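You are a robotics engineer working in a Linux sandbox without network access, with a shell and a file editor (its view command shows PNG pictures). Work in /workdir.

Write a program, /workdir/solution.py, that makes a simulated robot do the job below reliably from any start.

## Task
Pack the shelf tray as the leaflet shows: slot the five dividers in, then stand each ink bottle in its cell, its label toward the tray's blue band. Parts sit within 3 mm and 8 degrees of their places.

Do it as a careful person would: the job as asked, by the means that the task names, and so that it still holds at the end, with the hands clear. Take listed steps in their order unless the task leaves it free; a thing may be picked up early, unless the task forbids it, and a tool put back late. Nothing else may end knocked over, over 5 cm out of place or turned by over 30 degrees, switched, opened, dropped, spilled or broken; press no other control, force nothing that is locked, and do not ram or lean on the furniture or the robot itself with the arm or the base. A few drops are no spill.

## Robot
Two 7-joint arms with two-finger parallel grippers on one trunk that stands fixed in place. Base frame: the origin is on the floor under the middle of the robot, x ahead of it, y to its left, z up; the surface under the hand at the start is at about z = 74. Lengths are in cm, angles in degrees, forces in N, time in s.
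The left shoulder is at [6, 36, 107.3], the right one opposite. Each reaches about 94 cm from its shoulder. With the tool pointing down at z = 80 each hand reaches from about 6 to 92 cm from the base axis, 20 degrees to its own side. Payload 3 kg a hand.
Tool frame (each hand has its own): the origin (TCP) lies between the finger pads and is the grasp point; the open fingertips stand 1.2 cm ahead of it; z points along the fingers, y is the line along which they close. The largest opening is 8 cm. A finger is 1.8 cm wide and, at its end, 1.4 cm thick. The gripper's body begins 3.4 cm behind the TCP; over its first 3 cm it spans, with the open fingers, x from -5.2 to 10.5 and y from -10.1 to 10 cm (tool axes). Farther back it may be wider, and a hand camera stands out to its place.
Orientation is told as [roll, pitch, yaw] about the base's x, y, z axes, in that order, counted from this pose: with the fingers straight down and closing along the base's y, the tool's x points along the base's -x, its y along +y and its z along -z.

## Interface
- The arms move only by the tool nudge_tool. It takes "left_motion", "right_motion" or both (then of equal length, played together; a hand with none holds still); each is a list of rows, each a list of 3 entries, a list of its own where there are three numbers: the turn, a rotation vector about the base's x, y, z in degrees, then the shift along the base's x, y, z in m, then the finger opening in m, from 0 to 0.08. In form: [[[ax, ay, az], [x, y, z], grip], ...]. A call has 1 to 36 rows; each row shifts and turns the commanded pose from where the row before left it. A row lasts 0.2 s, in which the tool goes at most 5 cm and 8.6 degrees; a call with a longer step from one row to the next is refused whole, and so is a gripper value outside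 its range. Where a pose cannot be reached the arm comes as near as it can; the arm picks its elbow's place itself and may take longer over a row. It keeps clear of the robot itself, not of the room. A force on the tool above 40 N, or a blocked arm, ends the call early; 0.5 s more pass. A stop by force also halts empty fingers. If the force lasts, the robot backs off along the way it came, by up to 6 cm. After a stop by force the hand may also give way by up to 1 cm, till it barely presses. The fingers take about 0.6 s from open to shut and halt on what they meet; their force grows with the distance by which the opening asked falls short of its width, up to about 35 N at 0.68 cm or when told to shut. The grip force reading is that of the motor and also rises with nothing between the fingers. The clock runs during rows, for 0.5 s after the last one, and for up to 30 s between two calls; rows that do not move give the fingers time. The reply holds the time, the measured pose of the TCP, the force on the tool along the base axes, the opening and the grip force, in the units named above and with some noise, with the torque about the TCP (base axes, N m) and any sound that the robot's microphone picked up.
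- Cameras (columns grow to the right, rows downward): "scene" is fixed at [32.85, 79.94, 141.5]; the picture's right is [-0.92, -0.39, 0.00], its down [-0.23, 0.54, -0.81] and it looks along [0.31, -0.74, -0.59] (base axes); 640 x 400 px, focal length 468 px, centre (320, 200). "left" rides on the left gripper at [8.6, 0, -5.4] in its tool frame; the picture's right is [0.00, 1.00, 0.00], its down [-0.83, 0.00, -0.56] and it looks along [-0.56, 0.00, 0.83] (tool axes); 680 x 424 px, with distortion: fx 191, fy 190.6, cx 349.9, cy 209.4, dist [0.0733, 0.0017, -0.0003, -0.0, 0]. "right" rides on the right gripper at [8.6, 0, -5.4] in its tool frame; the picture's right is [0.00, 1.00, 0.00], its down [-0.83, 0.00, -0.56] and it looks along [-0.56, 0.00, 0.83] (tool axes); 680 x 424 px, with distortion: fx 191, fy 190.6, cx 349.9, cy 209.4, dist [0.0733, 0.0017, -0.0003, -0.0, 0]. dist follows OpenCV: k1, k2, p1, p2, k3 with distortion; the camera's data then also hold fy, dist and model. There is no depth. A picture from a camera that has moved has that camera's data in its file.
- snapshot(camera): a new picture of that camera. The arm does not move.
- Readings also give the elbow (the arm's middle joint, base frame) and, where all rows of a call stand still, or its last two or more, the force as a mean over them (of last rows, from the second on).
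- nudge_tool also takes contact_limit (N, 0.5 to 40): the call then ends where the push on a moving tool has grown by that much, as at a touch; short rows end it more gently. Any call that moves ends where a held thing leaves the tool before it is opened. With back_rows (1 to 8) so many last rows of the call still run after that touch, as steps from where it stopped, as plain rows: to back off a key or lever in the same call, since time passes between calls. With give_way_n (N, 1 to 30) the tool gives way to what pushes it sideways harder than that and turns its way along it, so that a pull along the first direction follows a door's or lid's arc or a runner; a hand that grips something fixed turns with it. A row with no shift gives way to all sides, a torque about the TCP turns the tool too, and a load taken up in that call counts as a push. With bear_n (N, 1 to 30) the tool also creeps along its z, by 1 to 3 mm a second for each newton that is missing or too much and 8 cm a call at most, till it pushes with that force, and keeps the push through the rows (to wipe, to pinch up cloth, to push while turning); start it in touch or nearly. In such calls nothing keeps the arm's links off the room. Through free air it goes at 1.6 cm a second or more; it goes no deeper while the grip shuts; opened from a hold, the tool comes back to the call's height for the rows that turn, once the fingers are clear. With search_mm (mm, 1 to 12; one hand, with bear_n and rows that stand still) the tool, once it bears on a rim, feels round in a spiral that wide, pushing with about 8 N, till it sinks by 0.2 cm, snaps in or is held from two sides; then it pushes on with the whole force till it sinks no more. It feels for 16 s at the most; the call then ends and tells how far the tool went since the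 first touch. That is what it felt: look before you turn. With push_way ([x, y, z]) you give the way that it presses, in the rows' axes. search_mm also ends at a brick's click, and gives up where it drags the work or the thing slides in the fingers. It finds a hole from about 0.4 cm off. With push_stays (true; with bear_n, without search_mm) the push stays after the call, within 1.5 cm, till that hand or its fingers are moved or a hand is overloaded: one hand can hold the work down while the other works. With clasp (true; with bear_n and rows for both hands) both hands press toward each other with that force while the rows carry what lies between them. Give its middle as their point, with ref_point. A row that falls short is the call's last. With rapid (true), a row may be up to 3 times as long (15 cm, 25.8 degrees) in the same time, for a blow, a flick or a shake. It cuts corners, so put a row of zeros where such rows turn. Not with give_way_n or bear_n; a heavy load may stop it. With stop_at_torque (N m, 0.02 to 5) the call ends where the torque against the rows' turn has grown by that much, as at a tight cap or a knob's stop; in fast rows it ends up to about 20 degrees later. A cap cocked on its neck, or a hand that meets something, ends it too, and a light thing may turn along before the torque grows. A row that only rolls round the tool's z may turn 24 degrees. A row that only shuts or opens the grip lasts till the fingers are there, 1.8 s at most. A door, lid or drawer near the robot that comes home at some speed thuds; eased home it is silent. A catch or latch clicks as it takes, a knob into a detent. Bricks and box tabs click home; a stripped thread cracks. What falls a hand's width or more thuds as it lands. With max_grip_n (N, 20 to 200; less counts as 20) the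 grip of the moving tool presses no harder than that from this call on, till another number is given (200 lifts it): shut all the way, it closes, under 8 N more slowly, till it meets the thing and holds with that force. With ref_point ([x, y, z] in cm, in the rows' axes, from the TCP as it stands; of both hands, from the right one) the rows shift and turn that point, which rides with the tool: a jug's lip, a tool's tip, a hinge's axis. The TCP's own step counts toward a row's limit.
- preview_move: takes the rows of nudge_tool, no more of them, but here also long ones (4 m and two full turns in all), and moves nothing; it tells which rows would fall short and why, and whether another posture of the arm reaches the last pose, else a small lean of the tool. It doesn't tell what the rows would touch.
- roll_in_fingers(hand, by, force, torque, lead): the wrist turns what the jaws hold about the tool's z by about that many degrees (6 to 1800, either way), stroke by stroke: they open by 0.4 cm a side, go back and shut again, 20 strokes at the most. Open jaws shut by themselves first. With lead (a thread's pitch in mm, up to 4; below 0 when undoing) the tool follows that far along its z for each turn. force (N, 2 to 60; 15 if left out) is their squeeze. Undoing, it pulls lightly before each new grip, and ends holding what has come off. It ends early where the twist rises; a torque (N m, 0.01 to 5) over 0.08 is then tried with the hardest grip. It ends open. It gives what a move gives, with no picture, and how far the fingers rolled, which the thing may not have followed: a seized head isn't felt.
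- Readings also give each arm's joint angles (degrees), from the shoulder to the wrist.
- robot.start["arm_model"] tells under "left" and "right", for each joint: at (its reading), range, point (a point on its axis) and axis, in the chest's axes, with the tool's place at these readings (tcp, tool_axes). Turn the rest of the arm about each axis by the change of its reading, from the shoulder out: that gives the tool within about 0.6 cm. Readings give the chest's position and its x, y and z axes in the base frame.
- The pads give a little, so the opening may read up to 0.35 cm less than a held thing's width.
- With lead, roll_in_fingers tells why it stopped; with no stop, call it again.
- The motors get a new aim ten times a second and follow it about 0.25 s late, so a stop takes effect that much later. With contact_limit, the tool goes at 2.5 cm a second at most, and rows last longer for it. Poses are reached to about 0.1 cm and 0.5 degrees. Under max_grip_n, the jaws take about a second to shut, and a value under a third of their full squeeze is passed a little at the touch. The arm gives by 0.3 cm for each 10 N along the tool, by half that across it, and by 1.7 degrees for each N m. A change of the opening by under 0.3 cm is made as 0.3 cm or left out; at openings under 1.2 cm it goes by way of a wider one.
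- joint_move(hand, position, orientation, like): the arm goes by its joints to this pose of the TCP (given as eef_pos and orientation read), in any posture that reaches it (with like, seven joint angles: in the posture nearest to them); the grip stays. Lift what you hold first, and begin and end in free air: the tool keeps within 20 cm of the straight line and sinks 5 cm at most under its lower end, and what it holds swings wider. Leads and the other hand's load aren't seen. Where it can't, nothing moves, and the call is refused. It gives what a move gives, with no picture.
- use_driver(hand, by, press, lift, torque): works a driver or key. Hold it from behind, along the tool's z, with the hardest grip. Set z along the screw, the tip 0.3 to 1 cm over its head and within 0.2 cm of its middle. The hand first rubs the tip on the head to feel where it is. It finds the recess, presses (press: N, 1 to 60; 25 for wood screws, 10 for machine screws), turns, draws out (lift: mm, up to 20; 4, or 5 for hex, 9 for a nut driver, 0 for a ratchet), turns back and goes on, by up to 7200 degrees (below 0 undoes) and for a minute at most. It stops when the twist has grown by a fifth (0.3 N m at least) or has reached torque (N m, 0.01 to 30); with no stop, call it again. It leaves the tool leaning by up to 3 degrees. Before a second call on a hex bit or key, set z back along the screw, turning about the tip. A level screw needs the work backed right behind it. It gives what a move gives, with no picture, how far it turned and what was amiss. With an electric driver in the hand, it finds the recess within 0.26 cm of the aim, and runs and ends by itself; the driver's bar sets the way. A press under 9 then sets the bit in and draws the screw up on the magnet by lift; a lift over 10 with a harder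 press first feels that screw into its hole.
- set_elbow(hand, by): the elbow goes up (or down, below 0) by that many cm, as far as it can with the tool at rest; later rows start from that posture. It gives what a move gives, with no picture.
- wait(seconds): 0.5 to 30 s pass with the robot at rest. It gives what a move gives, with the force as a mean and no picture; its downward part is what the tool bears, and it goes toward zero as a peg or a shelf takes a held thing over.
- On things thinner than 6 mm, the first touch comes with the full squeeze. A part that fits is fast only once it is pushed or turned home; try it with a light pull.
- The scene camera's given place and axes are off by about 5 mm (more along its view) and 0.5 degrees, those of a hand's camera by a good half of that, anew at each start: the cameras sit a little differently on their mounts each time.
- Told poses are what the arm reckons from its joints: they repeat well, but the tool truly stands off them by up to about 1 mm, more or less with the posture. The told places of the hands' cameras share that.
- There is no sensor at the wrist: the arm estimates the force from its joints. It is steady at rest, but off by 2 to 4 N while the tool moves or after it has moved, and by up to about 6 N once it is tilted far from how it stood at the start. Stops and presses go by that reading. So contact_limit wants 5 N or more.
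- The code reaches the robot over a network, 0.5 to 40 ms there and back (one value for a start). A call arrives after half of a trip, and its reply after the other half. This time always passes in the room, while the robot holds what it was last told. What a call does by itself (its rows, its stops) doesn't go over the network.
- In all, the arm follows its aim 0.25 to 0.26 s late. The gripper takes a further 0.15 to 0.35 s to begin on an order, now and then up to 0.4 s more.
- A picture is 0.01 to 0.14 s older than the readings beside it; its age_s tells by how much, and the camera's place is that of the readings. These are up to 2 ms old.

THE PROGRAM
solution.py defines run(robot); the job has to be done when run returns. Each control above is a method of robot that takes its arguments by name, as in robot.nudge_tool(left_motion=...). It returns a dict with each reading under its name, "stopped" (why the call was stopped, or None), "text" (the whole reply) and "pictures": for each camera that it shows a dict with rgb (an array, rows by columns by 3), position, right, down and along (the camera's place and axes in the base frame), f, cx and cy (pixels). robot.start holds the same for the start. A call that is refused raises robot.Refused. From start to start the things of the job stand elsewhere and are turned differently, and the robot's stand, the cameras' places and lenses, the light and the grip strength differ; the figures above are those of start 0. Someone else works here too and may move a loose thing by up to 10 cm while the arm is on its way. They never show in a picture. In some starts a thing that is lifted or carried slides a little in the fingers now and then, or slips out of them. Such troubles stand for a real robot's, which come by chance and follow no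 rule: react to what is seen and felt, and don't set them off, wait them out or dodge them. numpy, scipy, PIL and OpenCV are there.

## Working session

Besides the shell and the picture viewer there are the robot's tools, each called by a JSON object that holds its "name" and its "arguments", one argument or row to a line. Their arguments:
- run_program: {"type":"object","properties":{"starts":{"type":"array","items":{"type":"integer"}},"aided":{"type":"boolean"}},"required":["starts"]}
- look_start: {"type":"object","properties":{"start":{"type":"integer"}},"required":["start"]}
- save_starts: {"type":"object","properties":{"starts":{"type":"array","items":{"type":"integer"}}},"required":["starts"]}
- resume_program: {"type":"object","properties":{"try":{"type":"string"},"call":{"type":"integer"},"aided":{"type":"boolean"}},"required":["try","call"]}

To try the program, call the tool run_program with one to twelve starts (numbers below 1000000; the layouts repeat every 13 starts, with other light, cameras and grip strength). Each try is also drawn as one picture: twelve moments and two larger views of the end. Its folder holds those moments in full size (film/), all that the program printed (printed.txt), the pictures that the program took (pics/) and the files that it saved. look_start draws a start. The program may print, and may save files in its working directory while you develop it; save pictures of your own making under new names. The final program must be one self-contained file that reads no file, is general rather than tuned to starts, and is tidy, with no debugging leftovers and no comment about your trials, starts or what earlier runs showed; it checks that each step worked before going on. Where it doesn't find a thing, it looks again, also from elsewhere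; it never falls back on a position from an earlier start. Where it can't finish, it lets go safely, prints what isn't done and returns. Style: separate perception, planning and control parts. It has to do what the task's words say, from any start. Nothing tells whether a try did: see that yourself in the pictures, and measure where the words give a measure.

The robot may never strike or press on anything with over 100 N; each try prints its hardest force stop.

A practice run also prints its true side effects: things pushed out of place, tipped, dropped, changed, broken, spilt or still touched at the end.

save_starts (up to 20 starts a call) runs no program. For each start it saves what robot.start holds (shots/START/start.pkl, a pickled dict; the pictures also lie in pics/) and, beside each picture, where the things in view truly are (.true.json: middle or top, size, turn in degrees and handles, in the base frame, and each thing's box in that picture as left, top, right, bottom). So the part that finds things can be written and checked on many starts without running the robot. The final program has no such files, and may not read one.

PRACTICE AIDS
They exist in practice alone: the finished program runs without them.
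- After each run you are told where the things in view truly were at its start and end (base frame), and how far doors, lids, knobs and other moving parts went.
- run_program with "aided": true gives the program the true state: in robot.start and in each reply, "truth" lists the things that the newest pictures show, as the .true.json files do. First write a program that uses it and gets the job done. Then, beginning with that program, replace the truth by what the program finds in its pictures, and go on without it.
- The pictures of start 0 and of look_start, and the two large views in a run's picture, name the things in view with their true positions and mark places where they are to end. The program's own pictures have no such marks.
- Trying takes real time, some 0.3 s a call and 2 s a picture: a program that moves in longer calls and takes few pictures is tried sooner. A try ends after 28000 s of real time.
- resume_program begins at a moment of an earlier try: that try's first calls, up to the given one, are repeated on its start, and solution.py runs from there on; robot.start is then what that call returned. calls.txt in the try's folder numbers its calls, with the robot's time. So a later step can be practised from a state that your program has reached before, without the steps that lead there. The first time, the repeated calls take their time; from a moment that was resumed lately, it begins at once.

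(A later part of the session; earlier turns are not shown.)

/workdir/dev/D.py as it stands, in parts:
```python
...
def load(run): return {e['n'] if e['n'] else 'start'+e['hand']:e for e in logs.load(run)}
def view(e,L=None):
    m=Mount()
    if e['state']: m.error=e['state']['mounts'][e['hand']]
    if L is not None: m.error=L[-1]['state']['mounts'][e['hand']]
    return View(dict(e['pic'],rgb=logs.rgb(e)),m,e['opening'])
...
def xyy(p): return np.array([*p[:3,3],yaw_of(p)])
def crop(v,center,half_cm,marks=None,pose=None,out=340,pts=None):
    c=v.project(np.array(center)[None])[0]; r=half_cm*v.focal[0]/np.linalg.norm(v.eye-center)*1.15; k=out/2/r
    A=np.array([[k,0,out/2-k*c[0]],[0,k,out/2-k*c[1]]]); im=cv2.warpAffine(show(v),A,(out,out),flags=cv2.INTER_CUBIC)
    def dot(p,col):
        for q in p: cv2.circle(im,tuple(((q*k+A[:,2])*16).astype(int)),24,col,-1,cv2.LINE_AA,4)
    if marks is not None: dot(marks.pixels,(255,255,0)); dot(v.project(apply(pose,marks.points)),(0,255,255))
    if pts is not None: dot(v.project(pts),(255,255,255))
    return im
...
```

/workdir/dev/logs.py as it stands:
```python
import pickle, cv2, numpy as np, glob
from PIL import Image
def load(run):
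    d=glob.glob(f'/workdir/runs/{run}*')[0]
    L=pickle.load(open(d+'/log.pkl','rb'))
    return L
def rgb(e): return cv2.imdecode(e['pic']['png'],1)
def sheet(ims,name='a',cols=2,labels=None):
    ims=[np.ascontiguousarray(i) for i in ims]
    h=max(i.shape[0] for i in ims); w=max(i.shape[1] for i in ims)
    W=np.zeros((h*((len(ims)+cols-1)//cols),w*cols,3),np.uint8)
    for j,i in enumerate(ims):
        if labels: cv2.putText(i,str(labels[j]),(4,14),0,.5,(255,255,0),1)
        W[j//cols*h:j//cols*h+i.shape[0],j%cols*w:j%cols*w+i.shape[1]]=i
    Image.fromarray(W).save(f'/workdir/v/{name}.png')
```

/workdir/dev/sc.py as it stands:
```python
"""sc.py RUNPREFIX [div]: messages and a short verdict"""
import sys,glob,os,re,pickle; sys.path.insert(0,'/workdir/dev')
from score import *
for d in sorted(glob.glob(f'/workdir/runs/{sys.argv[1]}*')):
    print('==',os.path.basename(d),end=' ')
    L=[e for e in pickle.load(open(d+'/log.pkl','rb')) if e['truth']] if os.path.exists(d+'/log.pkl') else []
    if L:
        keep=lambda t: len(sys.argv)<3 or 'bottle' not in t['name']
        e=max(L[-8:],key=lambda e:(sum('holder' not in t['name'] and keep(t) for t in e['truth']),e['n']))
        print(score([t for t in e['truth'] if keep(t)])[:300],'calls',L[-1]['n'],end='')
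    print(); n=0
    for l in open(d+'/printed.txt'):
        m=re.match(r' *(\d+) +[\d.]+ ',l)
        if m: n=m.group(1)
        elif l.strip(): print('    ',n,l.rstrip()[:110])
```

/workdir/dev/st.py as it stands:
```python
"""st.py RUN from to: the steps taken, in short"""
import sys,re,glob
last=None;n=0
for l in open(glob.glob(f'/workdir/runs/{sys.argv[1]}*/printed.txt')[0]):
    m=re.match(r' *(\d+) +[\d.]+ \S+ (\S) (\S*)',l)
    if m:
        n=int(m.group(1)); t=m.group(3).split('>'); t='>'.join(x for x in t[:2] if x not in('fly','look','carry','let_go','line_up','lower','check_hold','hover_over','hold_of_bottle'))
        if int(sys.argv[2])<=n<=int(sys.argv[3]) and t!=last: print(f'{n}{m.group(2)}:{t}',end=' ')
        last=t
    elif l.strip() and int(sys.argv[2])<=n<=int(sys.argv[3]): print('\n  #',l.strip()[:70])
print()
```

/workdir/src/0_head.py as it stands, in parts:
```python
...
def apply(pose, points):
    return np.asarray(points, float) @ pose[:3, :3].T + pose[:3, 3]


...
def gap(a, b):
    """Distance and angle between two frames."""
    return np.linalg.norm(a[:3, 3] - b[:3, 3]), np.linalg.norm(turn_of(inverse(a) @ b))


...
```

{"name": "run_program", "arguments": {
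  "starts": [143,144,145,146,147,148,149,150,151,152,154,155]
}}

```text
start 143: the program ran to its end; ended at 445 s after 255 calls; force stops 0; side effects: none; picture: runs/027_start143/film.png
truly, at the start (base frame, cm): shelf tray middle [59.3, 4.1, 76.0], turned -83.0 degrees; long divider middle [78.9, 36.9, 76.6], turned -72.0 degrees; short divider middle [67.6, 41.2, 76.6], turned 18.0 degrees; short divider middle [69.2, 35.9, 76.6], turned 18.0 degrees; short divider middle [70.9, 30.7, 76.6], turned 18.0 degrees; short divider middle [72.6, 25.4, 76.6], turned 18.0 degrees; red ink bottle middle [75.2, -21.6, 77.9], turned -103.0 degrees; red ink bottle middle [62.4, -16.4, 77.9], turned -10.0 degrees; orange ink bottle middle [75.8, 9.6, 77.9], turned 108.0 degrees; orange ink bottle middle [60.9, -24.7, 77.9], turned -79.0 degrees; green ink bottle middle [73.2, -13.3, 77.9], turned -37.0 degrees; green ink bottle middle [57.0, -38.9, 77.9], turned -81.0 degrees; blue ink bottle middle [83.8, -25.7, 77.9], turned -29.0 degrees; blue ink bottle middle [40.6, -25.6, 77.9], turned 84.0 degrees; purple ink bottle middle [70.5, -29.4, 77.9], turned -99.0 degrees; purple ink bottle middle [43.2, -0.4, 77.9], turned -149.0 degrees
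truly, at the end (base frame, cm): shelf tray middle [59.2, 4.4, 76.0], turned -83.0 degrees; long divider middle [59.2, 4.4, 76.2], turned -83.0 degrees; short divider middle [58.3, 11.9, 76.2], turned 7.0 degrees; short divider middle [58.9, 6.9, 76.2], turned 7.0 degrees; short divider middle [59.5, 2.0, 76.2], turned 7.0 degrees; short divider middle [60.1, -3.0, 76.2], turned 7.0 degrees; red ink bottle middle [60.6, 14.7, 78.3], turned -84.0 degrees; red ink bottle middle [55.6, 14.0, 78.3], turned -84.0 degrees; orange ink bottle middle [56.1, 9.0, 78.3], turned -84.0 degrees; orange ink bottle middle [61.1, 9.7, 78.3], turned -83.0 degrees; green ink bottle middle [56.7, 4.1, 78.3], turned -84.0 degrees; green ink bottle middle [61.7, 4.7, 78.3], turned -84.0 degrees; blue ink bottle middle [62.3, -0.4, 78.3], turned -82.0 degrees; blue ink bottle middle [57.2, -0.9, 78.3], turned -84.0 degrees; purple ink bottle middle [63.0, -5.2, 78.3], turned -83.0 degrees; purple ink bottle middle [57.9, -5.7, 78.3], turned -83.0 degrees

start 144: the program ran to its end; ended at 536 s after 297 calls; force stops 0; side effects: none; picture: runs/027_start144/film.png
truly, at the start (base frame, cm): shelf tray middle [68.1, 4.5, 76.0], turned -171.0 degrees; long divider middle [72.6, 26.7, 76.6], turned -113.0 degrees; short divider middle [66.8, 37.3, 76.6], turned -23.0 degrees; short divider middle [64.7, 32.2, 76.6], turned -23.0 degrees; short divider middle [62.5, 27.2, 76.6], turned -23.0 degrees; short divider middle [60.4, 22.1, 76.6], turned -23.0 degrees; red ink bottle middle [82.0, -21.1, 77.9], turned 5.0 degrees; red ink bottle middle [69.2, -38.8, 77.9], turned 120.0 degrees; orange ink bottle middle [55.7, -23.2, 77.9], turned -92.0 degrees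; orange ink bottle middle [67.5, -18.4, 77.9], turned -103.0 degrees; green ink bottle middle [40.9, -18.1, 77.9], turned 19.0 degrees; green ink bottle middle [50.1, -51.3, 77.9], turned 56.0 degrees; blue ink bottle middle [54.1, -13.4, 77.9], turned -177.0 degrees; blue ink bottle middle [78.1, -10.0, 77.9], turned 154.0 degrees; purple ink bottle middle [58.2, -49.6, 77.9], turned 95.0 degrees; purple ink bottle middle [93.4, -32.4, 77.9], turned -62.0 degrees
truly, at the end (base frame, cm): shelf tray middle [68.7, 4.6, 76.0], turned -170.0 degrees; long divider middle [68.7, 4.6, 76.2], turned 10.0 degrees; short divider middle [76.1, 5.9, 76.2], turned -79.0 degrees; short divider middle [71.2, 5.1, 76.2], turned -80.0 degrees; short divider middle [66.3, 4.1, 76.2], turned -79.0 degrees; short divider middle [61.3, 3.3, 76.2], turned -80.0 degrees; red ink bottle middle [78.1, 8.9, 78.3], turned -170.0 degrees; red ink bottle middle [79.1, 3.9, 78.3], turned -169.0 degrees; orange ink bottle middle [73.3, 8.0, 78.3], turned -170.0 degrees; orange ink bottle middle [74.1, 3.0, 78.3], turned -173.0 degrees; green ink bottle middle [68.4, 7.1, 78.3], turned -171.0 degrees; green ink bottle middle [69.1, 2.2, 78.3], turned -170.0 degrees; blue ink bottle middle [64.2, 1.3, 78.3], turned -169.0 degrees; blue ink bottle middle [63.4, 6.2, 78.3], turned -171.0 degrees; purple ink bottle middle [59.4, 0.3, 78.3], turned -170.0 degrees; purple ink bottle middle [58.5, 5.3, 78.3], turned -170.0 degrees

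start 145: the program ran to its end; ended at 489 s after 271 calls; force stops 0; side effects: none; picture: runs/027_start145/film.png
truly, at the start (base frame, cm): shelf tray middle [52.9, 9.7, 76.0], turned -9.0 degrees; long divider middle [67.4, 39.0, 76.6], turned -61.0 degrees; short divider middle [55.5, 41.0, 76.6], turned 29.0 degrees; short divider middle [58.2, 36.2, 76.6], turned 29.0 degrees; short divider middle [60.8, 31.4, 76.6], turned 29.0 degrees; short divider middle [63.5, 26.6, 76.6], turned 29.0 degrees; red ink bottle middle [50.3, -17.2, 77.9], turned -163.0 degrees; red ink bottle middle [90.8, -31.2, 77.9], turned 56.0 degrees; orange ink bottle middle [82.6, -10.9, 77.9], turned -41.0 degrees; orange ink bottle middle [67.5, -27.0, 77.9], turned 52.0 degrees; green ink bottle middle [74.5, 2.4, 77.9], turned -162.0 degrees; green ink bottle middle [82.9, -22.1, 77.9], turned -30.0 degrees; blue ink bottle middle [68.0, -5.5, 77.9], turned -64.0 degrees; blue ink bottle middle [41.4, -34.7, 77.9], turned 84.0 degrees; purple ink bottle middle [46.1, -8.0, 77.9], turned -2.0 degrees; purple ink bottle middle [73.6, -17.5, 77.9], turned -105.0 degrees
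truly, at the end (base frame, cm): shelf tray middle [52.5, 9.3, 76.0], turned -9.0 degrees; long divider middle [52.5, 9.2, 76.2], turned -9.0 degrees; short divider middle [45.2, 10.5, 76.2], turned -99.0 degrees; short divider middle [50.1, 9.7, 76.2], turned -99.0 degrees; short divider middle [55.0, 8.8, 76.2], turned -99.0 degrees; short divider middle [60.0, 8.0, 76.2], turned -99.0 degrees; red ink bottle middle [43.0, 13.2, 78.3], turned -9.0 degrees; red ink bottle middle [42.4, 8.3, 78.3], turned -10.0 degrees; orange ink bottle middle [47.3, 7.6, 78.3], turned -10.0 degrees; orange ink bottle middle [48.0, 12.5, 78.3], turned -10.0 degrees; green ink bottle middle [53.1, 11.8, 78.3], turned -9.0 degrees; green ink bottle middle [52.2, 6.7, 78.3], turned -9.0 degrees; blue ink bottle middle [57.9, 10.9, 78.3], turned -9.0 degrees; blue ink bottle middle [57.2, 6.0, 78.3], turned -11.0 degrees; purple ink bottle middle [62.1, 5.1, 78.3], turned -9.0 degrees; purple ink bottle middle [62.9, 10.1, 78.3], turned -10.0 degrees

start 146: the program ran to its end; ended at 519 s after 284 calls; force stops 0; side effects: none; picture: runs/027_start146/film.png
truly, at the start (base frame, cm): shelf tray middle [75.8, 4.7, 76.0], turned -89.0 degrees; long divider middle [77.7, 37.3, 76.6], turned -117.0 degrees; short divider middle [72.6, 48.3, 76.6], turned -27.0 degrees; short divider middle [70.1, 43.4, 76.6], turned -27.0 degrees; short divider middle [67.6, 38.5, 76.6], turned -27.0 degrees; short divider middle [65.1, 33.6, 76.6], turned -27.0 degrees; red ink bottle middle [68.9, -36.8, 77.9], turned -27.0 degrees; red ink bottle middle [51.3, -7.6, 77.9], turned 131.0 degrees; orange ink bottle middle [87.4, 8.9, 77.9], turned -84.0 degrees; orange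 ink bottle middle [62.6, -13.8, 77.9], turned 27.0 degrees; green ink bottle middle [89.2, -15.0, 77.9], turned 61.0 degrees; green ink bottle middle [69.6, -28.8, 77.9], turned 56.0 degrees; blue ink bottle middle [55.7, -23.1, 77.9], turned 173.0 degrees; blue ink bottle middle [84.5, -37.8, 77.9], turned 62.0 degrees; purple ink bottle middle [60.3, 3.6, 77.9], turned 65.0 degrees; purple ink bottle middle [81.6, -25.4, 77.9], turned 65.0 degrees
truly, at the end (base frame, cm): shelf tray middle [75.7, 4.8, 76.0], turned -89.0 degrees; long divider middle [75.6, 4.9, 76.2], turned -89.0 degrees; short divider middle [75.5, 12.3, 76.2], turned 1.0 degrees; short divider middle [75.6, 7.3, 76.2], turned 1.0 degrees; short divider middle [75.7, 2.3, 76.2], turned 1.0 degrees; short divider middle [75.7, -2.6, 76.2], turned 1.0 degrees; red ink bottle middle [73.1, 14.9, 78.3], turned -90.0 degrees; red ink bottle middle [78.0, 14.9, 78.3], turned -89.0 degrees; orange ink bottle middle [73.0, 9.9, 78.3], turned -89.0 degrees; orange ink bottle middle [78.0, 10.0, 78.3], turned -90.0 degrees; green ink bottle middle [73.0, 4.7, 78.3], turned -89.0 degrees; green ink bottle middle [78.1, 4.9, 78.3], turned -89.0 degrees; blue ink bottle middle [78.3, -0.1, 78.3], turned -89.0 degrees; blue ink bottle middle [73.2, -0.1, 78.3], turned -89.0 degrees; purple ink bottle middle [78.3, -5.1, 78.3], turned -89.0 degrees; purple ink bottle middle [73.2, -5.0, 78.3], turned -89.0 degrees

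start 147: the program ran to its end; ended at 514 s after 303 calls; force stops 0; side effects: none; picture: runs/027_start147/film.png
truly, at the start (base frame, cm): shelf tray middle [55.5, 13.1, 76.0], turned 99.0 degrees; long divider middle [83.2, 49.0, 76.6], turned -61.0 degrees; short divider middle [71.3, 51.0, 76.6], turned 29.0 degrees; short divider middle [73.9, 46.2, 76.6], turned 29.0 degrees; short divider middle [76.6, 41.4, 76.6], turned 29.0 degrees; short divider middle [79.2, 36.6, 76.6], turned 29.0 degrees; red ink bottle middle [88.8, -14.5, 77.9], turned 160.0 degrees; red ink bottle middle [81.2, -5.7, 77.9], turned -3.0 degrees; orange ink bottle middle [73.7, 25.8, 77.9], turned 3.0 degrees; orange ink bottle middle [58.9, -15.2, 77.9], turned 97.0 degrees; green ink bottle middle [84.5, 20.7, 77.9], turned 145.0 degrees; green ink bottle middle [72.0, -19.7, 77.9], turned -171.0 degrees; blue ink bottle middle [77.1, 8.8, 77.9], turned -179.0 degrees; blue ink bottle middle [69.1, -30.8, 77.9], turned 63.0 degrees; purple ink bottle middle [81.3, -13.8, 77.9], turned 143.0 degrees; purple ink bottle middle [60.9, -7.1, 77.9], turned 72.0 degrees
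truly, at the end (base frame, cm): shelf tray middle [54.9, 13.2, 76.0], turned 98.0 degrees; long divider middle [54.8, 13.2, 76.2], turned -82.0 degrees; short divider middle [55.9, 5.8, 76.2], turned 8.0 degrees; short divider middle [55.2, 10.8, 76.2], turned 8.0 degrees; short divider middle [54.5, 15.7, 76.2], turned 8.0 degrees; short divider middle [53.8, 20.7, 76.2], turned 9.0 degrees; red ink bottle middle [58.6, 3.9, 78.3], turned 99.0 degrees; red ink bottle middle [54.0, 3.0, 78.3], turned 98.0 degrees; orange ink bottle middle [58.1, 8.6, 78.3], turned 98.0 degrees; orange ink bottle middle [53.2, 7.9, 78.3], turned 98.0 degrees; green ink bottle middle [52.5, 13.0, 78.3], turned 99.0 degrees; green ink bottle middle [57.4, 13.6, 78.3], turned 99.0 degrees; blue ink bottle middle [51.6, 17.9, 78.3], turned 99.0 degrees; blue ink bottle middle [56.7, 18.6, 78.3], turned 98.0 degrees; purple ink bottle middle [56.0, 23.5, 78.3], turned 99.0 degrees; purple ink bottle middle [51.0, 22.8, 78.3], turned 98.0 degrees

start 148: the program ran to its end; ended at 548 s after 305 calls; force stops 0; side effects: none; picture: runs/027_start148/film.png
truly, at the start (base frame, cm): shelf tray middle [75.0, -0.2, 76.0], turned -176.0 degrees; long divider middle [84.2, 31.1, 76.6], turned -100.0 degrees; short divider middle [76.2, 40.2, 76.6], turned -10.0 degrees; short divider middle [75.2, 34.8, 76.6], turned -10.0 degrees; short divider middle [74.2, 29.4, 76.6], turned -10.0 degrees; short divider middle [73.3, 24.0, 76.6], turned -10.0 degrees; red ink bottle middle [80.2, -35.3, 77.9], turned -89.0 degrees; red ink bottle middle [91.5, -28.5, 77.9], turned 138.0 degrees; orange ink bottle middle [75.6, -14.6, 77.9], turned -39.0 degrees; orange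 ink bottle middle [60.5, -11.8, 77.9], turned -90.0 degrees; green ink bottle middle [52.7, -16.6, 77.9], turned 95.0 degrees; green ink bottle middle [45.1, -23.8, 77.9], turned 61.0 degrees; blue ink bottle middle [54.6, -0.7, 77.9], turned -143.0 degrees; blue ink bottle middle [84.3, -45.2, 77.9], turned 139.0 degrees; purple ink bottle middle [81.2, -24.9, 77.9], turned -126.0 degrees; purple ink bottle middle [51.0, -38.5, 77.9], turned -1.0 degrees
truly, at the end (base frame, cm): shelf tray middle [75.0, -0.1, 76.0], turned -175.0 degrees; long divider middle [75.0, -0.2, 76.2], turned 5.0 degrees; short divider middle [77.6, 0.0, 76.2], turned -85.0 degrees; short divider middle [72.5, -0.4, 76.2], turned -85.0 degrees; short divider middle [67.6, -0.8, 76.2], turned -85.0 degrees; short divider middle [82.5, 0.5, 76.2], turned -85.0 degrees; red ink bottle middle [85.2, -1.9, 78.3], turned -175.0 degrees; red ink bottle middle [84.6, 3.1, 78.3], turned -176.0 degrees; orange ink bottle middle [79.8, 2.7, 78.3], turned -175.0 degrees; orange ink bottle middle [80.3, -2.3, 78.3], turned -175.0 degrees; green ink bottle middle [74.9, 2.2, 78.3], turned -176.0 degrees; green ink bottle middle [75.4, -2.6, 78.3], turned -176.0 degrees; blue ink bottle middle [70.3, -3.2, 78.3], turned -175.0 degrees; blue ink bottle middle [69.9, 1.9, 78.3], turned -175.0 degrees; purple ink bottle middle [65.3, -3.5, 78.3], turned -174.0 degrees; purple ink bottle middle [64.9, 1.7, 78.3], turned -176.0 degrees

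start 149: the program ran to its end; ended at 493 s after 268 calls; force stops 0; side effects: none; picture: runs/027_start149/film.png
truly, at the start (base frame, cm): shelf tray middle [50.0, 10.0, 76.0], turned -17.0 degrees; long divider middle [73.0, 33.1, 76.6], turned -115.0 degrees; short divider middle [67.6, 43.9, 76.6], turned -25.0 degrees; short divider middle [65.3, 38.9, 76.6], turned -25.0 degrees; short divider middle [62.9, 34.0, 76.6], turned -25.0 degrees; short divider middle [60.5, 29.0, 76.6], turned -25.0 degrees; red ink bottle middle [85.3, -28.3, 77.9], turned 148.0 degrees; red ink bottle middle [75.3, -34.2, 77.9], turned -36.0 degrees; orange ink bottle middle [81.7, 7.6, 77.9], turned -124.0 degrees; orange ink bottle middle [66.3, -3.7, 77.9], turned 108.0 degrees; green ink bottle middle [72.5, -11.5, 77.9], turned -97.0 degrees; green ink bottle middle [63.0, -27.1, 77.9], turned -25.0 degrees; blue ink bottle middle [57.5, -14.1, 77.9], turned 103.0 degrees; blue ink bottle middle [81.0, -10.5, 77.9], turned -47.0 degrees; purple ink bottle middle [71.2, 12.1, 77.9], turned 108.0 degrees; purple ink bottle middle [54.5, -3.4, 77.9], turned 134.0 degrees
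truly, at the end (base frame, cm): shelf tray middle [50.1, 10.0, 76.0], turned -17.0 degrees; long divider middle [50.1, 9.9, 76.2], turned -17.0 degrees; short divider middle [43.0, 12.2, 76.2], turned -108.0 degrees; short divider middle [47.7, 10.7, 76.2], turned -107.0 degrees; short divider middle [52.5, 9.2, 76.2], turned -108.0 degrees; short divider middle [57.3, 7.7, 76.2], turned -107.0 degrees; red ink bottle middle [39.9, 10.6, 78.3], turned -19.0 degrees; red ink bottle middle [41.4, 15.3, 78.3], turned -18.0 degrees; orange ink bottle middle [44.6, 9.1, 78.3], turned -18.0 degrees; orange ink bottle middle [46.1, 13.8, 78.3], turned -18.0 degrees; green ink bottle middle [51.0, 12.3, 78.3], turned -18.0 degrees; green ink bottle middle [49.5, 7.5, 78.3], turned -18.0 degrees; blue ink bottle middle [55.5, 10.8, 78.3], turned -18.0 degrees; blue ink bottle middle [54.2, 6.1, 78.3], turned -17.0 degrees; purple ink bottle middle [59.0, 4.6, 78.3], turned -18.0 degrees; purple ink bottle middle [60.5, 9.3, 78.3], turned -17.0 degrees

start 150: the program ran to its end; ended at 454 s after 259 calls; force stops 0; side effects: none; picture: runs/027_start150/film.png
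truly, at the start (base frame, cm): shelf tray middle [60.8, 5.1, 76.0], turned -85.0 degrees; long divider middle [63.7, 42.7, 76.6], turned -59.0 degrees; short divider middle [51.7, 44.2, 76.6], turned 31.0 degrees; short divider middle [54.6, 39.5, 76.6], turned 31.0 degrees; short divider middle [57.4, 34.8, 76.6], turned 31.0 degrees; short divider middle [60.3, 30.1, 76.6], turned 31.0 degrees; red ink bottle middle [73.8, -15.8, 77.9], turned 15.0 degrees; red ink bottle middle [79.9, 4.6, 77.9], turned -111.0 degrees; orange ink bottle middle [49.3, 5.3, 77.9], turned -156.0 degrees; orange ink bottle middle [45.7, -7.0, 77.9], turned 161.0 degrees; green ink bottle middle [61.0, -14.3, 77.9], turned 164.0 degrees; green ink bottle middle [62.0, -21.5, 77.9], turned -70.0 degrees; blue ink bottle middle [80.4, -24.2, 77.9], turned 93.0 degrees; blue ink bottle middle [47.8, -41.7, 77.9], turned -59.0 degrees; purple ink bottle middle [80.9, -40.2, 77.9], turned -32.0 degrees; purple ink bottle middle [72.7, -24.1, 77.9], turned 55.0 degrees
truly, at the end (base frame, cm): shelf tray middle [60.7, 5.4, 76.0], turned -85.0 degrees; long divider middle [60.6, 5.4, 76.2], turned -85.0 degrees; short divider middle [60.0, 13.0, 76.2], turned 5.0 degrees; short divider middle [60.4, 8.0, 76.2], turned 5.0 degrees; short divider middle [60.9, 3.0, 76.2], turned 5.0 degrees; short divider middle [61.3, -2.0, 76.2], turned 5.0 degrees; red ink bottle middle [62.2, 15.7, 78.3], turned -85.0 degrees; red ink bottle middle [57.2, 15.3, 78.3], turned -86.0 degrees; orange ink bottle middle [62.7, 10.6, 78.3], turned -85.0 degrees; orange ink bottle middle [57.6, 10.3, 78.3], turned -85.0 degrees; green ink bottle middle [58.0, 5.4, 78.3], turned -85.0 degrees; green ink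 bottle middle [63.1, 5.6, 78.3], turned -84.0 degrees; blue ink bottle middle [58.7, 0.3, 78.3], turned -84.0 degrees; blue ink bottle middle [63.7, 0.6, 78.3], turned -85.0 degrees; purple ink bottle middle [64.0, -4.3, 78.3], turned -84.0 degrees; purple ink bottle middle [59.0, -4.7, 78.3], turned -84.0 degrees

start 151: the program ran to its end; ended at 453 s after 255 calls; force stops 0; side effects: none; picture: runs/027_start151/film.png
truly, at the start (base frame, cm): shelf tray middle [60.3, 7.2, 76.0], turned -154.0 degrees; long divider middle [78.0, 39.7, 76.6], turned -114.0 degrees; short divider middle [72.4, 50.5, 76.6], turned -24.0 degrees; short divider middle [70.1, 45.5, 76.6], turned -24.0 degrees; short divider middle [67.9, 40.4, 76.6], turned -24.0 degrees; short divider middle [65.6, 35.4, 76.6], turned -24.0 degrees; red ink bottle middle [74.2, 22.4, 77.9], turned -19.0 degrees; red ink bottle middle [71.7, -18.9, 77.9], turned 146.0 degrees; orange ink bottle middle [80.4, 5.4, 77.9], turned -170.0 degrees; orange ink bottle middle [77.3, -8.1, 77.9], turned 123.0 degrees; green ink bottle middle [86.5, -11.2, 77.9], turned -48.0 degrees; green ink bottle middle [89.8, -18.7, 77.9], turned -104.0 degrees; blue ink bottle middle [72.0, -27.3, 77.9], turned 137.0 degrees; blue ink bottle middle [76.0, -36.2, 77.9], turned -129.0 degrees; purple ink bottle middle [48.2, -8.1, 77.9], turned 15.0 degrees; purple ink bottle middle [66.2, -36.2, 77.9], turned -99.0 degrees
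truly, at the end (base frame, cm): shelf tray middle [60.5, 7.3, 76.0], turned -155.0 degrees; long divider middle [60.5, 7.3, 76.2], turned -155.0 degrees; short divider middle [67.3, 10.5, 76.2], turned -65.0 degrees; short divider middle [62.8, 8.4, 76.2], turned -65.0 degrees; short divider middle [58.2, 6.2, 76.2], turned -65.0 degrees; short divider middle [53.7, 4.1, 76.2], turned -64.0 degrees; red ink bottle middle [70.7, 9.3, 78.3], turned -154.0 degrees; red ink bottle middle [68.6, 13.8, 78.3], turned -155.0 degrees; orange ink bottle middle [66.2, 7.2, 78.3], turned -153.0 degrees; orange ink bottle middle [64.1, 11.8, 78.3], turned -155.0 degrees; green ink bottle middle [61.6, 5.0, 78.3], turned -159.0 degrees; green ink bottle middle [59.4, 9.7, 78.3], turned -155.0 degrees; blue ink bottle middle [55.0, 7.4, 78.3], turned -155.0 degrees; blue ink bottle middle [57.1, 2.9, 78.3], turned -155.0 degrees; purple ink bottle middle [50.4, 5.2, 78.3], turned -154.0 degrees; purple ink bottle middle [52.6, 0.8, 78.3], turned -155.0 degrees

start 152: the program ran to its end; ended at 456 s after 265 calls; force stops 0; side effects: none; picture: runs/027_start152/film.png
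truly, at the start (base frame, cm): shelf tray middle [57.1, 5.7, 76.0], turned 175.0 degrees; long divider middle [70.5, 30.7, 76.6], turned -103.0 degrees; short divider middle [63.0, 40.2, 76.6], turned -13.0 degrees; short divider middle [61.7, 34.9, 76.6], turned -13.0 degrees; short divider middle [60.4, 29.5, 76.6], turned -13.0 degrees; short divider middle [59.2, 24.2, 76.6], turned -13.0 degrees; red ink bottle middle [45.7, -16.7, 77.9], turned 144.0 degrees; red ink bottle middle [60.9, -25.7, 77.9], turned 71.0 degrees; orange ink bottle middle [55.7, -12.4, 77.9], turned 81.0 degrees; orange ink bottle middle [78.1, -2.2, 77.9], turned -108.0 degrees; green ink bottle middle [68.2, -36.2, 77.9], turned 151.0 degrees; green ink bottle middle [79.1, -26.2, 77.9], turned 77.0 degrees; blue ink bottle middle [80.5, -18.5, 77.9], turned 138.0 degrees; blue ink bottle middle [90.2, -27.0, 77.9], turned 25.0 degrees; purple ink bottle middle [93.5, -38.7, 77.9], turned 41.0 degrees; purple ink bottle middle [78.7, -35.3, 77.9], turned -103.0 degrees
truly, at the end (base frame, cm): shelf tray middle [57.3, 5.4, 76.0], turned 176.0 degrees; long divider middle [57.3, 5.4, 76.2], turned -4.0 degrees; short divider middle [64.8, 4.8, 76.2], turned -94.0 degrees; short divider middle [59.8, 5.2, 76.2], turned -94.0 degrees; short divider middle [54.9, 5.6, 76.2], turned -94.0 degrees; short divider middle [49.9, 6.0, 76.2], turned -94.0 degrees; red ink bottle middle [67.2, 2.1, 78.3], turned 175.0 degrees; red ink bottle middle [67.6, 7.0, 78.3], turned 175.0 degrees; orange ink bottle middle [62.2, 2.6, 78.3], turned 176.0 degrees; orange ink bottle middle [62.6, 7.5, 78.3], turned 176.0 degrees; green ink bottle middle [57.6, 7.8, 78.3], turned 176.0 degrees;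 green ink bottle middle [57.3, 2.9, 78.3], turned 174.0 degrees; blue ink bottle middle [52.3, 3.3, 78.3], turned 176.0 degrees; blue ink bottle middle [52.7, 8.3, 78.3], turned 176.0 degrees; purple ink bottle middle [47.7, 8.7, 78.3], turned 176.0 degrees; purple ink bottle middle [47.1, 3.7, 78.3], turned 175.0 degrees

start 154: the program ran to its end; ended at 531 s after 284 calls; force stops 0; side effects: none; picture: runs/027_start154/film.png
truly, at the start (base frame, cm): shelf tray middle [65.0, 8.8, 76.0], turned 3.0 degrees; long divider middle [76.3, 32.4, 76.6], turned -114.0 degrees; short divider middle [70.8, 43.2, 76.6], turned -24.0 degrees; short divider middle [68.5, 38.2, 76.6], turned -24.0 degrees; short divider middle [66.2, 33.2, 76.6], turned -24.0 degrees; short divider middle [63.9, 28.2, 76.6], turned -24.0 degrees; red ink bottle middle [72.2, -22.3, 77.9], turned -81.0 degrees; red ink bottle middle [49.6, -13.3, 77.9], turned -57.0 degrees; orange ink bottle middle [45.3, 5.0, 77.9], turned 155.0 degrees; orange ink bottle middle [73.1, -11.5, 77.9], turned 110.0 degrees; green ink bottle middle [84.1, 12.5, 77.9], turned -133.0 degrees; green ink bottle middle [67.1, -37.0, 77.9], turned -3.0 degrees; blue ink bottle middle [85.2, -23.6, 77.9], turned 107.0 degrees; blue ink bottle middle [61.2, -5.1, 77.9], turned -140.0 degrees; purple ink bottle middle [82.7, -7.9, 77.9], turned 138.0 degrees; purple ink bottle middle [50.2, -30.5, 77.9], turned 121.0 degrees
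truly, at the end (base frame, cm): shelf tray middle [66.8, 8.8, 76.0], turned 3.0 degrees; long divider middle [66.8, 8.8, 76.2], turned 3.0 degrees; short divider middle [59.4, 8.4, 76.2], turned -87.0 degrees; short divider middle [64.3, 8.7, 76.2], turned -87.0 degrees; short divider middle [69.3, 9.0, 76.2], turned -87.0 degrees; short divider middle [74.3, 9.2, 76.2], turned -87.0 degrees; red ink bottle middle [57.1, 5.8, 78.3], turned 3.0 degrees; red ink bottle middle [56.9, 10.9, 78.3], turned 4.0 degrees; orange ink bottle middle [61.9, 11.1, 78.3], turned 3.0 degrees; orange ink bottle middle [62.1, 6.0, 78.3], turned 3.0 degrees; green ink bottle middle [67.0, 6.4, 78.3], turned 3.0 degrees; green ink bottle middle [66.8, 11.3, 78.3], turned 2.0 degrees; blue ink bottle middle [71.9, 6.5, 78.3], turned 2.0 degrees; blue ink bottle middle [71.7, 11.6, 78.3], turned 4.0 degrees; purple ink bottle middle [77.0, 6.9, 78.3], turned 2.0 degrees; purple ink bottle middle [76.7, 11.8, 78.3], turned 1.0 degrees

start 155: the program ran to its end; ended at 593 s after 307 calls; force stops 0; side effects: none; picture: runs/027_start155/film.png
truly, at the start (base frame, cm): shelf tray middle [48.0, 3.3, 76.0], turned 122.0 degrees; long divider middle [63.1, 32.1, 76.6], turned -100.0 degrees; short divider middle [55.1, 41.1, 76.6], turned -10.0 degrees; short divider middle [54.1, 35.7, 76.6], turned -10.0 degrees; short divider middle [53.1, 30.3, 76.6], turned -10.0 degrees; short divider middle [52.1, 24.9, 76.6], turned -10.0 degrees; red ink bottle middle [75.5, -20.0, 77.9], turned 59.0 degrees; red ink bottle middle [53.3, -18.7, 77.9], turned -180.0 degrees; orange ink bottle middle [72.6, -7.8, 77.9], turned 108.0 degrees; orange ink bottle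 middle [84.3, -29.0, 77.9], turned 98.0 degrees; green ink bottle middle [72.9, 0.1, 77.9], turned 77.0 degrees; green ink bottle middle [61.6, -31.7, 77.9], turned -91.0 degrees; blue ink bottle middle [68.9, 8.1, 77.9], turned -76.0 degrees; blue ink bottle middle [64.0, -20.1, 77.9], turned 173.0 degrees; purple ink bottle middle [91.3, -19.3, 77.9], turned -165.0 degrees; purple ink bottle middle [66.2, -39.4, 77.9], turned 104.0 degrees
truly, at the end (base frame, cm): shelf tray middle [45.2, 7.2, 76.0], turned 121.0 degrees; long divider middle [45.2, 7.2, 76.2], turned -59.0 degrees; short divider middle [49.2, 0.8, 76.2], turned -149.0 degrees; short divider middle [46.5, 5.1, 76.2], turned -149.0 degrees; short divider middle [43.9, 9.3, 76.2], turned -149.0 degrees; short divider middle [41.3, 13.6, 76.2], turned -149.0 degrees; red ink bottle middle [52.6, -0.1, 78.3], turned 122.0 degrees; red ink bottle middle [48.3, -2.7, 78.3], turned 121.0 degrees; orange ink bottle middle [45.8, 1.6, 78.3], turned 121.0 degrees; orange ink bottle middle [50.1, 4.1, 78.3], turned 122.0 degrees; green ink bottle middle [43.3, 5.9, 78.3], turned 121.0 degrees; green ink bottle middle [47.4, 8.6, 78.3], turned 121.0 degrees; blue ink bottle middle [44.7, 12.8, 78.3], turned 122.0 degrees; blue ink bottle middle [40.6, 10.1, 78.3], turned 122.0 degrees; purple ink bottle middle [42.1, 16.9, 78.3], turned 121.0 degrees; purple ink bottle middle [38.0, 14.4, 78.3], turned 121.0 degrees
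```

```bash
cd /workdir && python dev/sc.py 027 | grep -v -e "cpu" -e "is packed"; cat > dev/tr.py <<'EOF'
"""tr.py RUN...: when the tray was seen to move"""
from D import *
for run in sys.argv[1:]:
    L=load(run); last=None; print(run)
    for n,e in L.items():
        if not isinstance(n,int) or n<38 or not e['state'] or e['state']['tray'] is None: continue
        t=e['state']['tray']
        if last is not None and (gap(t,last)[0]>0.35 or gap(t,last)[1]>1.5): print('  ',n,L[n-1]['tag'][:40],L[n-2]['tag'][:40],xyy(last),xyy(t))
        last=t
EOF
cd dev; python tr.py 027_start154 027_start155 025_start205; python st.py 027_start155 38 307
```

```text
== 027_start143 
== 027_start144 
     271 Setback: the purple bottle slipped out of the fingers.
== 027_start145 
== 027_start146 
== 027_start147 
== 027_start148 
     232 Setback: the orange bottle is not where it was.
== 027_start149 
== 027_start150 
== 027_start151 
== 027_start152 
== 027_start154 
     174 Setback: the purple bottle is not where it was.
== 027_start155 
     112 The short divider does not sit in its place.
027_start154
   80 pack>look pack>let_go [65.36  8.76 74.    2.71] [65.72  8.75 74.    2.58]
   113 pack>inspect>look pack>inspect>fly [65.86  8.73 74.    2.85] [66.74  8.76 74.    2.99]
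027_start155
   51 pack>look pack>let_go [ 44.38   6.88  74.   121.73] [ 44.88   7.23  74.   121.67]
   66 pack>look pack>let_go [ 44.91   7.19  74.   121.65] [ 44.56   7.74  74.   121.98]
   128 pick_up_divider>stand>check_hold>look pick_up_divider>stand>carry [ 44.56   8.02  74.   121.98] [ 45.1    7.26  74.   121.53]
025_start205
   104 pack>look pack>let_go [47.59 13.77 74.   67.71] [47.34 13.06 74.   67.85]
38l:take 44l:pack 51l:inspect 53l:take 59l:pack 66l:take 72l:pack 79l:take 85l:pack 92l:take 98l:pack 105l:pack>inspect 
  # The short divider does not sit in its place.
113l:locate>search_round 121l:pick_up_divider>take 126l:pick_up_divider>stand 133l:locate>search_round 142l:take 148l:pack 155l:inspect 158l:take 164l:pack 171l:read_label>use 172r:read_label 176r:take 182r:pack 189r:take 195r:pack 202r:take 208r:pack 215r:take 221r:pack 228r:take 234r:pack 241r:take 247r:pack 254r:take 260r:pack 268r:take 275l:pack 282l:take 291r:pack 298r:inspect 304r:finish 
  # The tray is packed.

  # cpu 79
```

```bash
cd /workdir && sed -n 98,130p runs/027_start155/printed.txt | cut -c1-190 | grep -v "search_round"; sed -n 104,113p runs/027_start154/printed.txt | cut -c1-190; cd dev; python - <<'EOF'
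from D import *
L=load('027_start155'); L2=load('027_start154')
for n in (10,20,30,33,35,37,38,39,44,45,46): 
    if L[n]['state']['tray'] is not None: print(n,L[n]['tag'][:30],xyy(L[n]['state']['tray']))
ns=[n for n in range(97,113) if L[n]['kind']=='snap'][:6]; print(ns)
cv2.imwrite('/workdir/v/a.png',np.vstack([np.hstack([crop(view(L[n]),apply(L[n]['state']['tray'],[7.5,0,4]),9,out=400) for n in (ns+ns)[i:i+3]]) for i in (0,3)])[...,::-1])
EOF
```

```text
  98  175.3 nudge l pack>carry n24 p[42.43, 15.53, 83.41] o[-0.1, 0.0, -147.8] F[0.8, 0.9, -0.7] g0.21 j[-10, 10, 36] 
  99  175.3 snap l pack>check_hold>look
 100  176.7 nudge l pack>line_up n3 p[42.5, 15.45, 83.4] o[-0.1, 0.1, -147.8] F[0.7, 1.1, -0.8] g0.21 j[-10, 10, 36] 
 101  179.8 nudge l pack>lower n13 p[42.46, 15.5, 78.01] o[0.0, 0.0, -148.3] F[-1.1, -0.5, 2.0] g0.21 j[-1, 20, 23] 
 102  180.7 nudge l pack>let_go n1 p[42.46, 15.49, 78.02] o[0.0, 0.0, -148.3] F[-1.1, -0.7, 1.8] g2.01 j[-1, 20, 23] 
 103  182.4 nudge l pack>let_go n6 p[44.31, 12.44, 85.99] o[0.0, 0.0, -148.3] F[-0.7, -0.3, -0.7] g2.01 j[-10, 9, 40] 
 104  182.4 snap l pack>look
 105  184.7 nudge l pack>inspect>fly n7 p[42.66, 16.13, 89.53] o[0.1, 0.0, -139.9] F[0.2, -2.8, -0.5] g2.01 j[-13, -4, 42] 
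 106  185.5 set_e l pack>inspect>fly n0 p[42.66, 16.12, 89.53] o[0.0, 0.0, -139.9] F[0.3, -2.7, -0.4] g2.01 j[-13, -4, 42] 
 107  185.5 snap l pack>inspect>look
 108  190.9 nudge l pack>inspect>fly n22 p[38.04, 13.45, 89.49] o[0.0, -0.2, 20.1] F[1.8, 0.4, 0.1] g2.01 j[-20, -12, 59] 
 109  192.3 set_e l pack>inspect>fly n0 p[38.04, 13.46, 89.48] o[0.0, -0.2, 20.0] F[0.5, -0.7, 0.5] g2.01 j[1, -8, 36] 
 110  192.3 snap l pack>inspect>look
 111  195.8 nudge l pack>inspect>fly n13 p[39.29, 16.67, 89.48] o[0.1, 0.1, -60.0] F[0.5, -1.6, -0.5] g2.01 j[11, -8, 20] 
 112  195.8 snap l pack>inspect>look
The short divider does not sit in its place.
 121  234.8 nudge l pick_up_divider>take>hover_over>fly n7 p[43.16, 14.9, 85.87] o[0.0, -1.9, -148.7] F[-0.1, -1.1, 2.0] g3.01 j[20, 5, 9] 
 122  234.8 snap l pick_up_divider>take>hover_over>look
 123  236.3 nudge l pick_up_divider>take n4 p[43.23, 14.85, 80.29] o[0.0, -1.9, -148.7] F[1.0, -0.5, 1.7] g3.01 j[20, 15, 8] 
 124  238.2 nudge l pick_up_divider>take n7 p[43.18, 14.91, 77.84] o[0.0, -1.9, -148.6] F[1.7, -1.9, 1.6] g3.01 j[21, 19, 7] 
 125  239.3 nudge l pick_up_divider>take n1 p[43.18, 14.91, 77.84] o[0.0, -1.9, -148.1] F[0.7, -1.1, 1.3] g0.22 j[21, 19, 7] 
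 126  244.4 nudge l pick_up_divider>stand>carry n22 p[56.42, 11.54, 79.42] o[0.3, -0.1, -45.4] F[-1.0, 0.0, 0.4] g0.22 j[35, 30, -9] 
 127  244.4 snap l pick_up_divider>stand>check_hold>look
 128  245.6 nudge l pick_up_divider>stand>line_up n3 p[56.42, 11.55, 79.42] o[0.3, -0.1, -44.9] F[-0.9, -0.3, 0.7] g0.22 j[35, 30, -9] 
 129  248.7 nudge l pick_up_divider>stand n19 p[56.49, 11.56, 77.62] o[-0.1, -0.3, -45.0] F[0.5, -2.5, 1.3] g0.22 j[34, 32, -7] stopped in row 13 (left hand): the force on the tool changed b
 104  189.6 nudge l pack>let_go n6 p[76.92, 7.11, 85.94] o[-0.2, 0.0, -87.1] F[-0.7, -0.8, 0.2] g2.02 j[15, 55, 12] 
 105  189.6 snap l pack>look
 106  192.2 nudge l pack>inspect>fly n7 p[72.9, 11.75, 89.57] o[0.1, 0.0, -80.1] F[-1.3, 0.0, -1.5] g2.02 j[11, 40, 12] 
 107  192.2 snap l pack>inspect>look
 108  197.4 nudge l pack>inspect>fly n20 p[72.04, 6.87, 89.55] o[-0.1, 0.1, 60.0] F[-1.3, 0.2, -1.3] g2.02 j[34, 42, -12] 
 109  197.4 snap l pack>inspect>look
 110  205.2 nudge l pack>inspect>fly n33 p[75.85, 9.27, 89.55] o[0.1, -0.1, -180.0] F[-1.1, 0.1, -0.1] g2.02 j[1, 51, 30] 
 111  206.2 set_e l pack>inspect>fly n0 p[75.84, 9.23, 89.54] o[0.1, -0.2, -180.0] F[-0.7, -0.8, -1.2] g2.02 j[8, 49, 19] 
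 112  206.2 snap l pack>inspect>look
 113  209.2 nudge l inspect>fly n8 p[71.23, 10.49, 92.88] o[0.0, 0.0, -160.2] F[-0.4, -0.7, -1.2] g2.02 j[7, 36, 17] 
33 survey>find_rack>look [ 44.38   6.89  74.   121.73]
35 survey>find_rack>look [ 44.38   6.89  74.   121.73]
37 survey>find_band>look [ 44.38   6.89  74.   121.73]
38 take>hover_over>fly [ 44.44   6.92  74.   121.85]
39 take>hover_over>look [ 44.44   6.92  74.   121.85]
44 pack>carry [ 44.44   6.92  74.   121.85]
45 pack>check_hold>look [ 44.44   6.92  74.   121.85]
46 pack>line_up [ 44.38   6.88  74.   121.73]
[97, 99, 104, 107, 110, 112]
```

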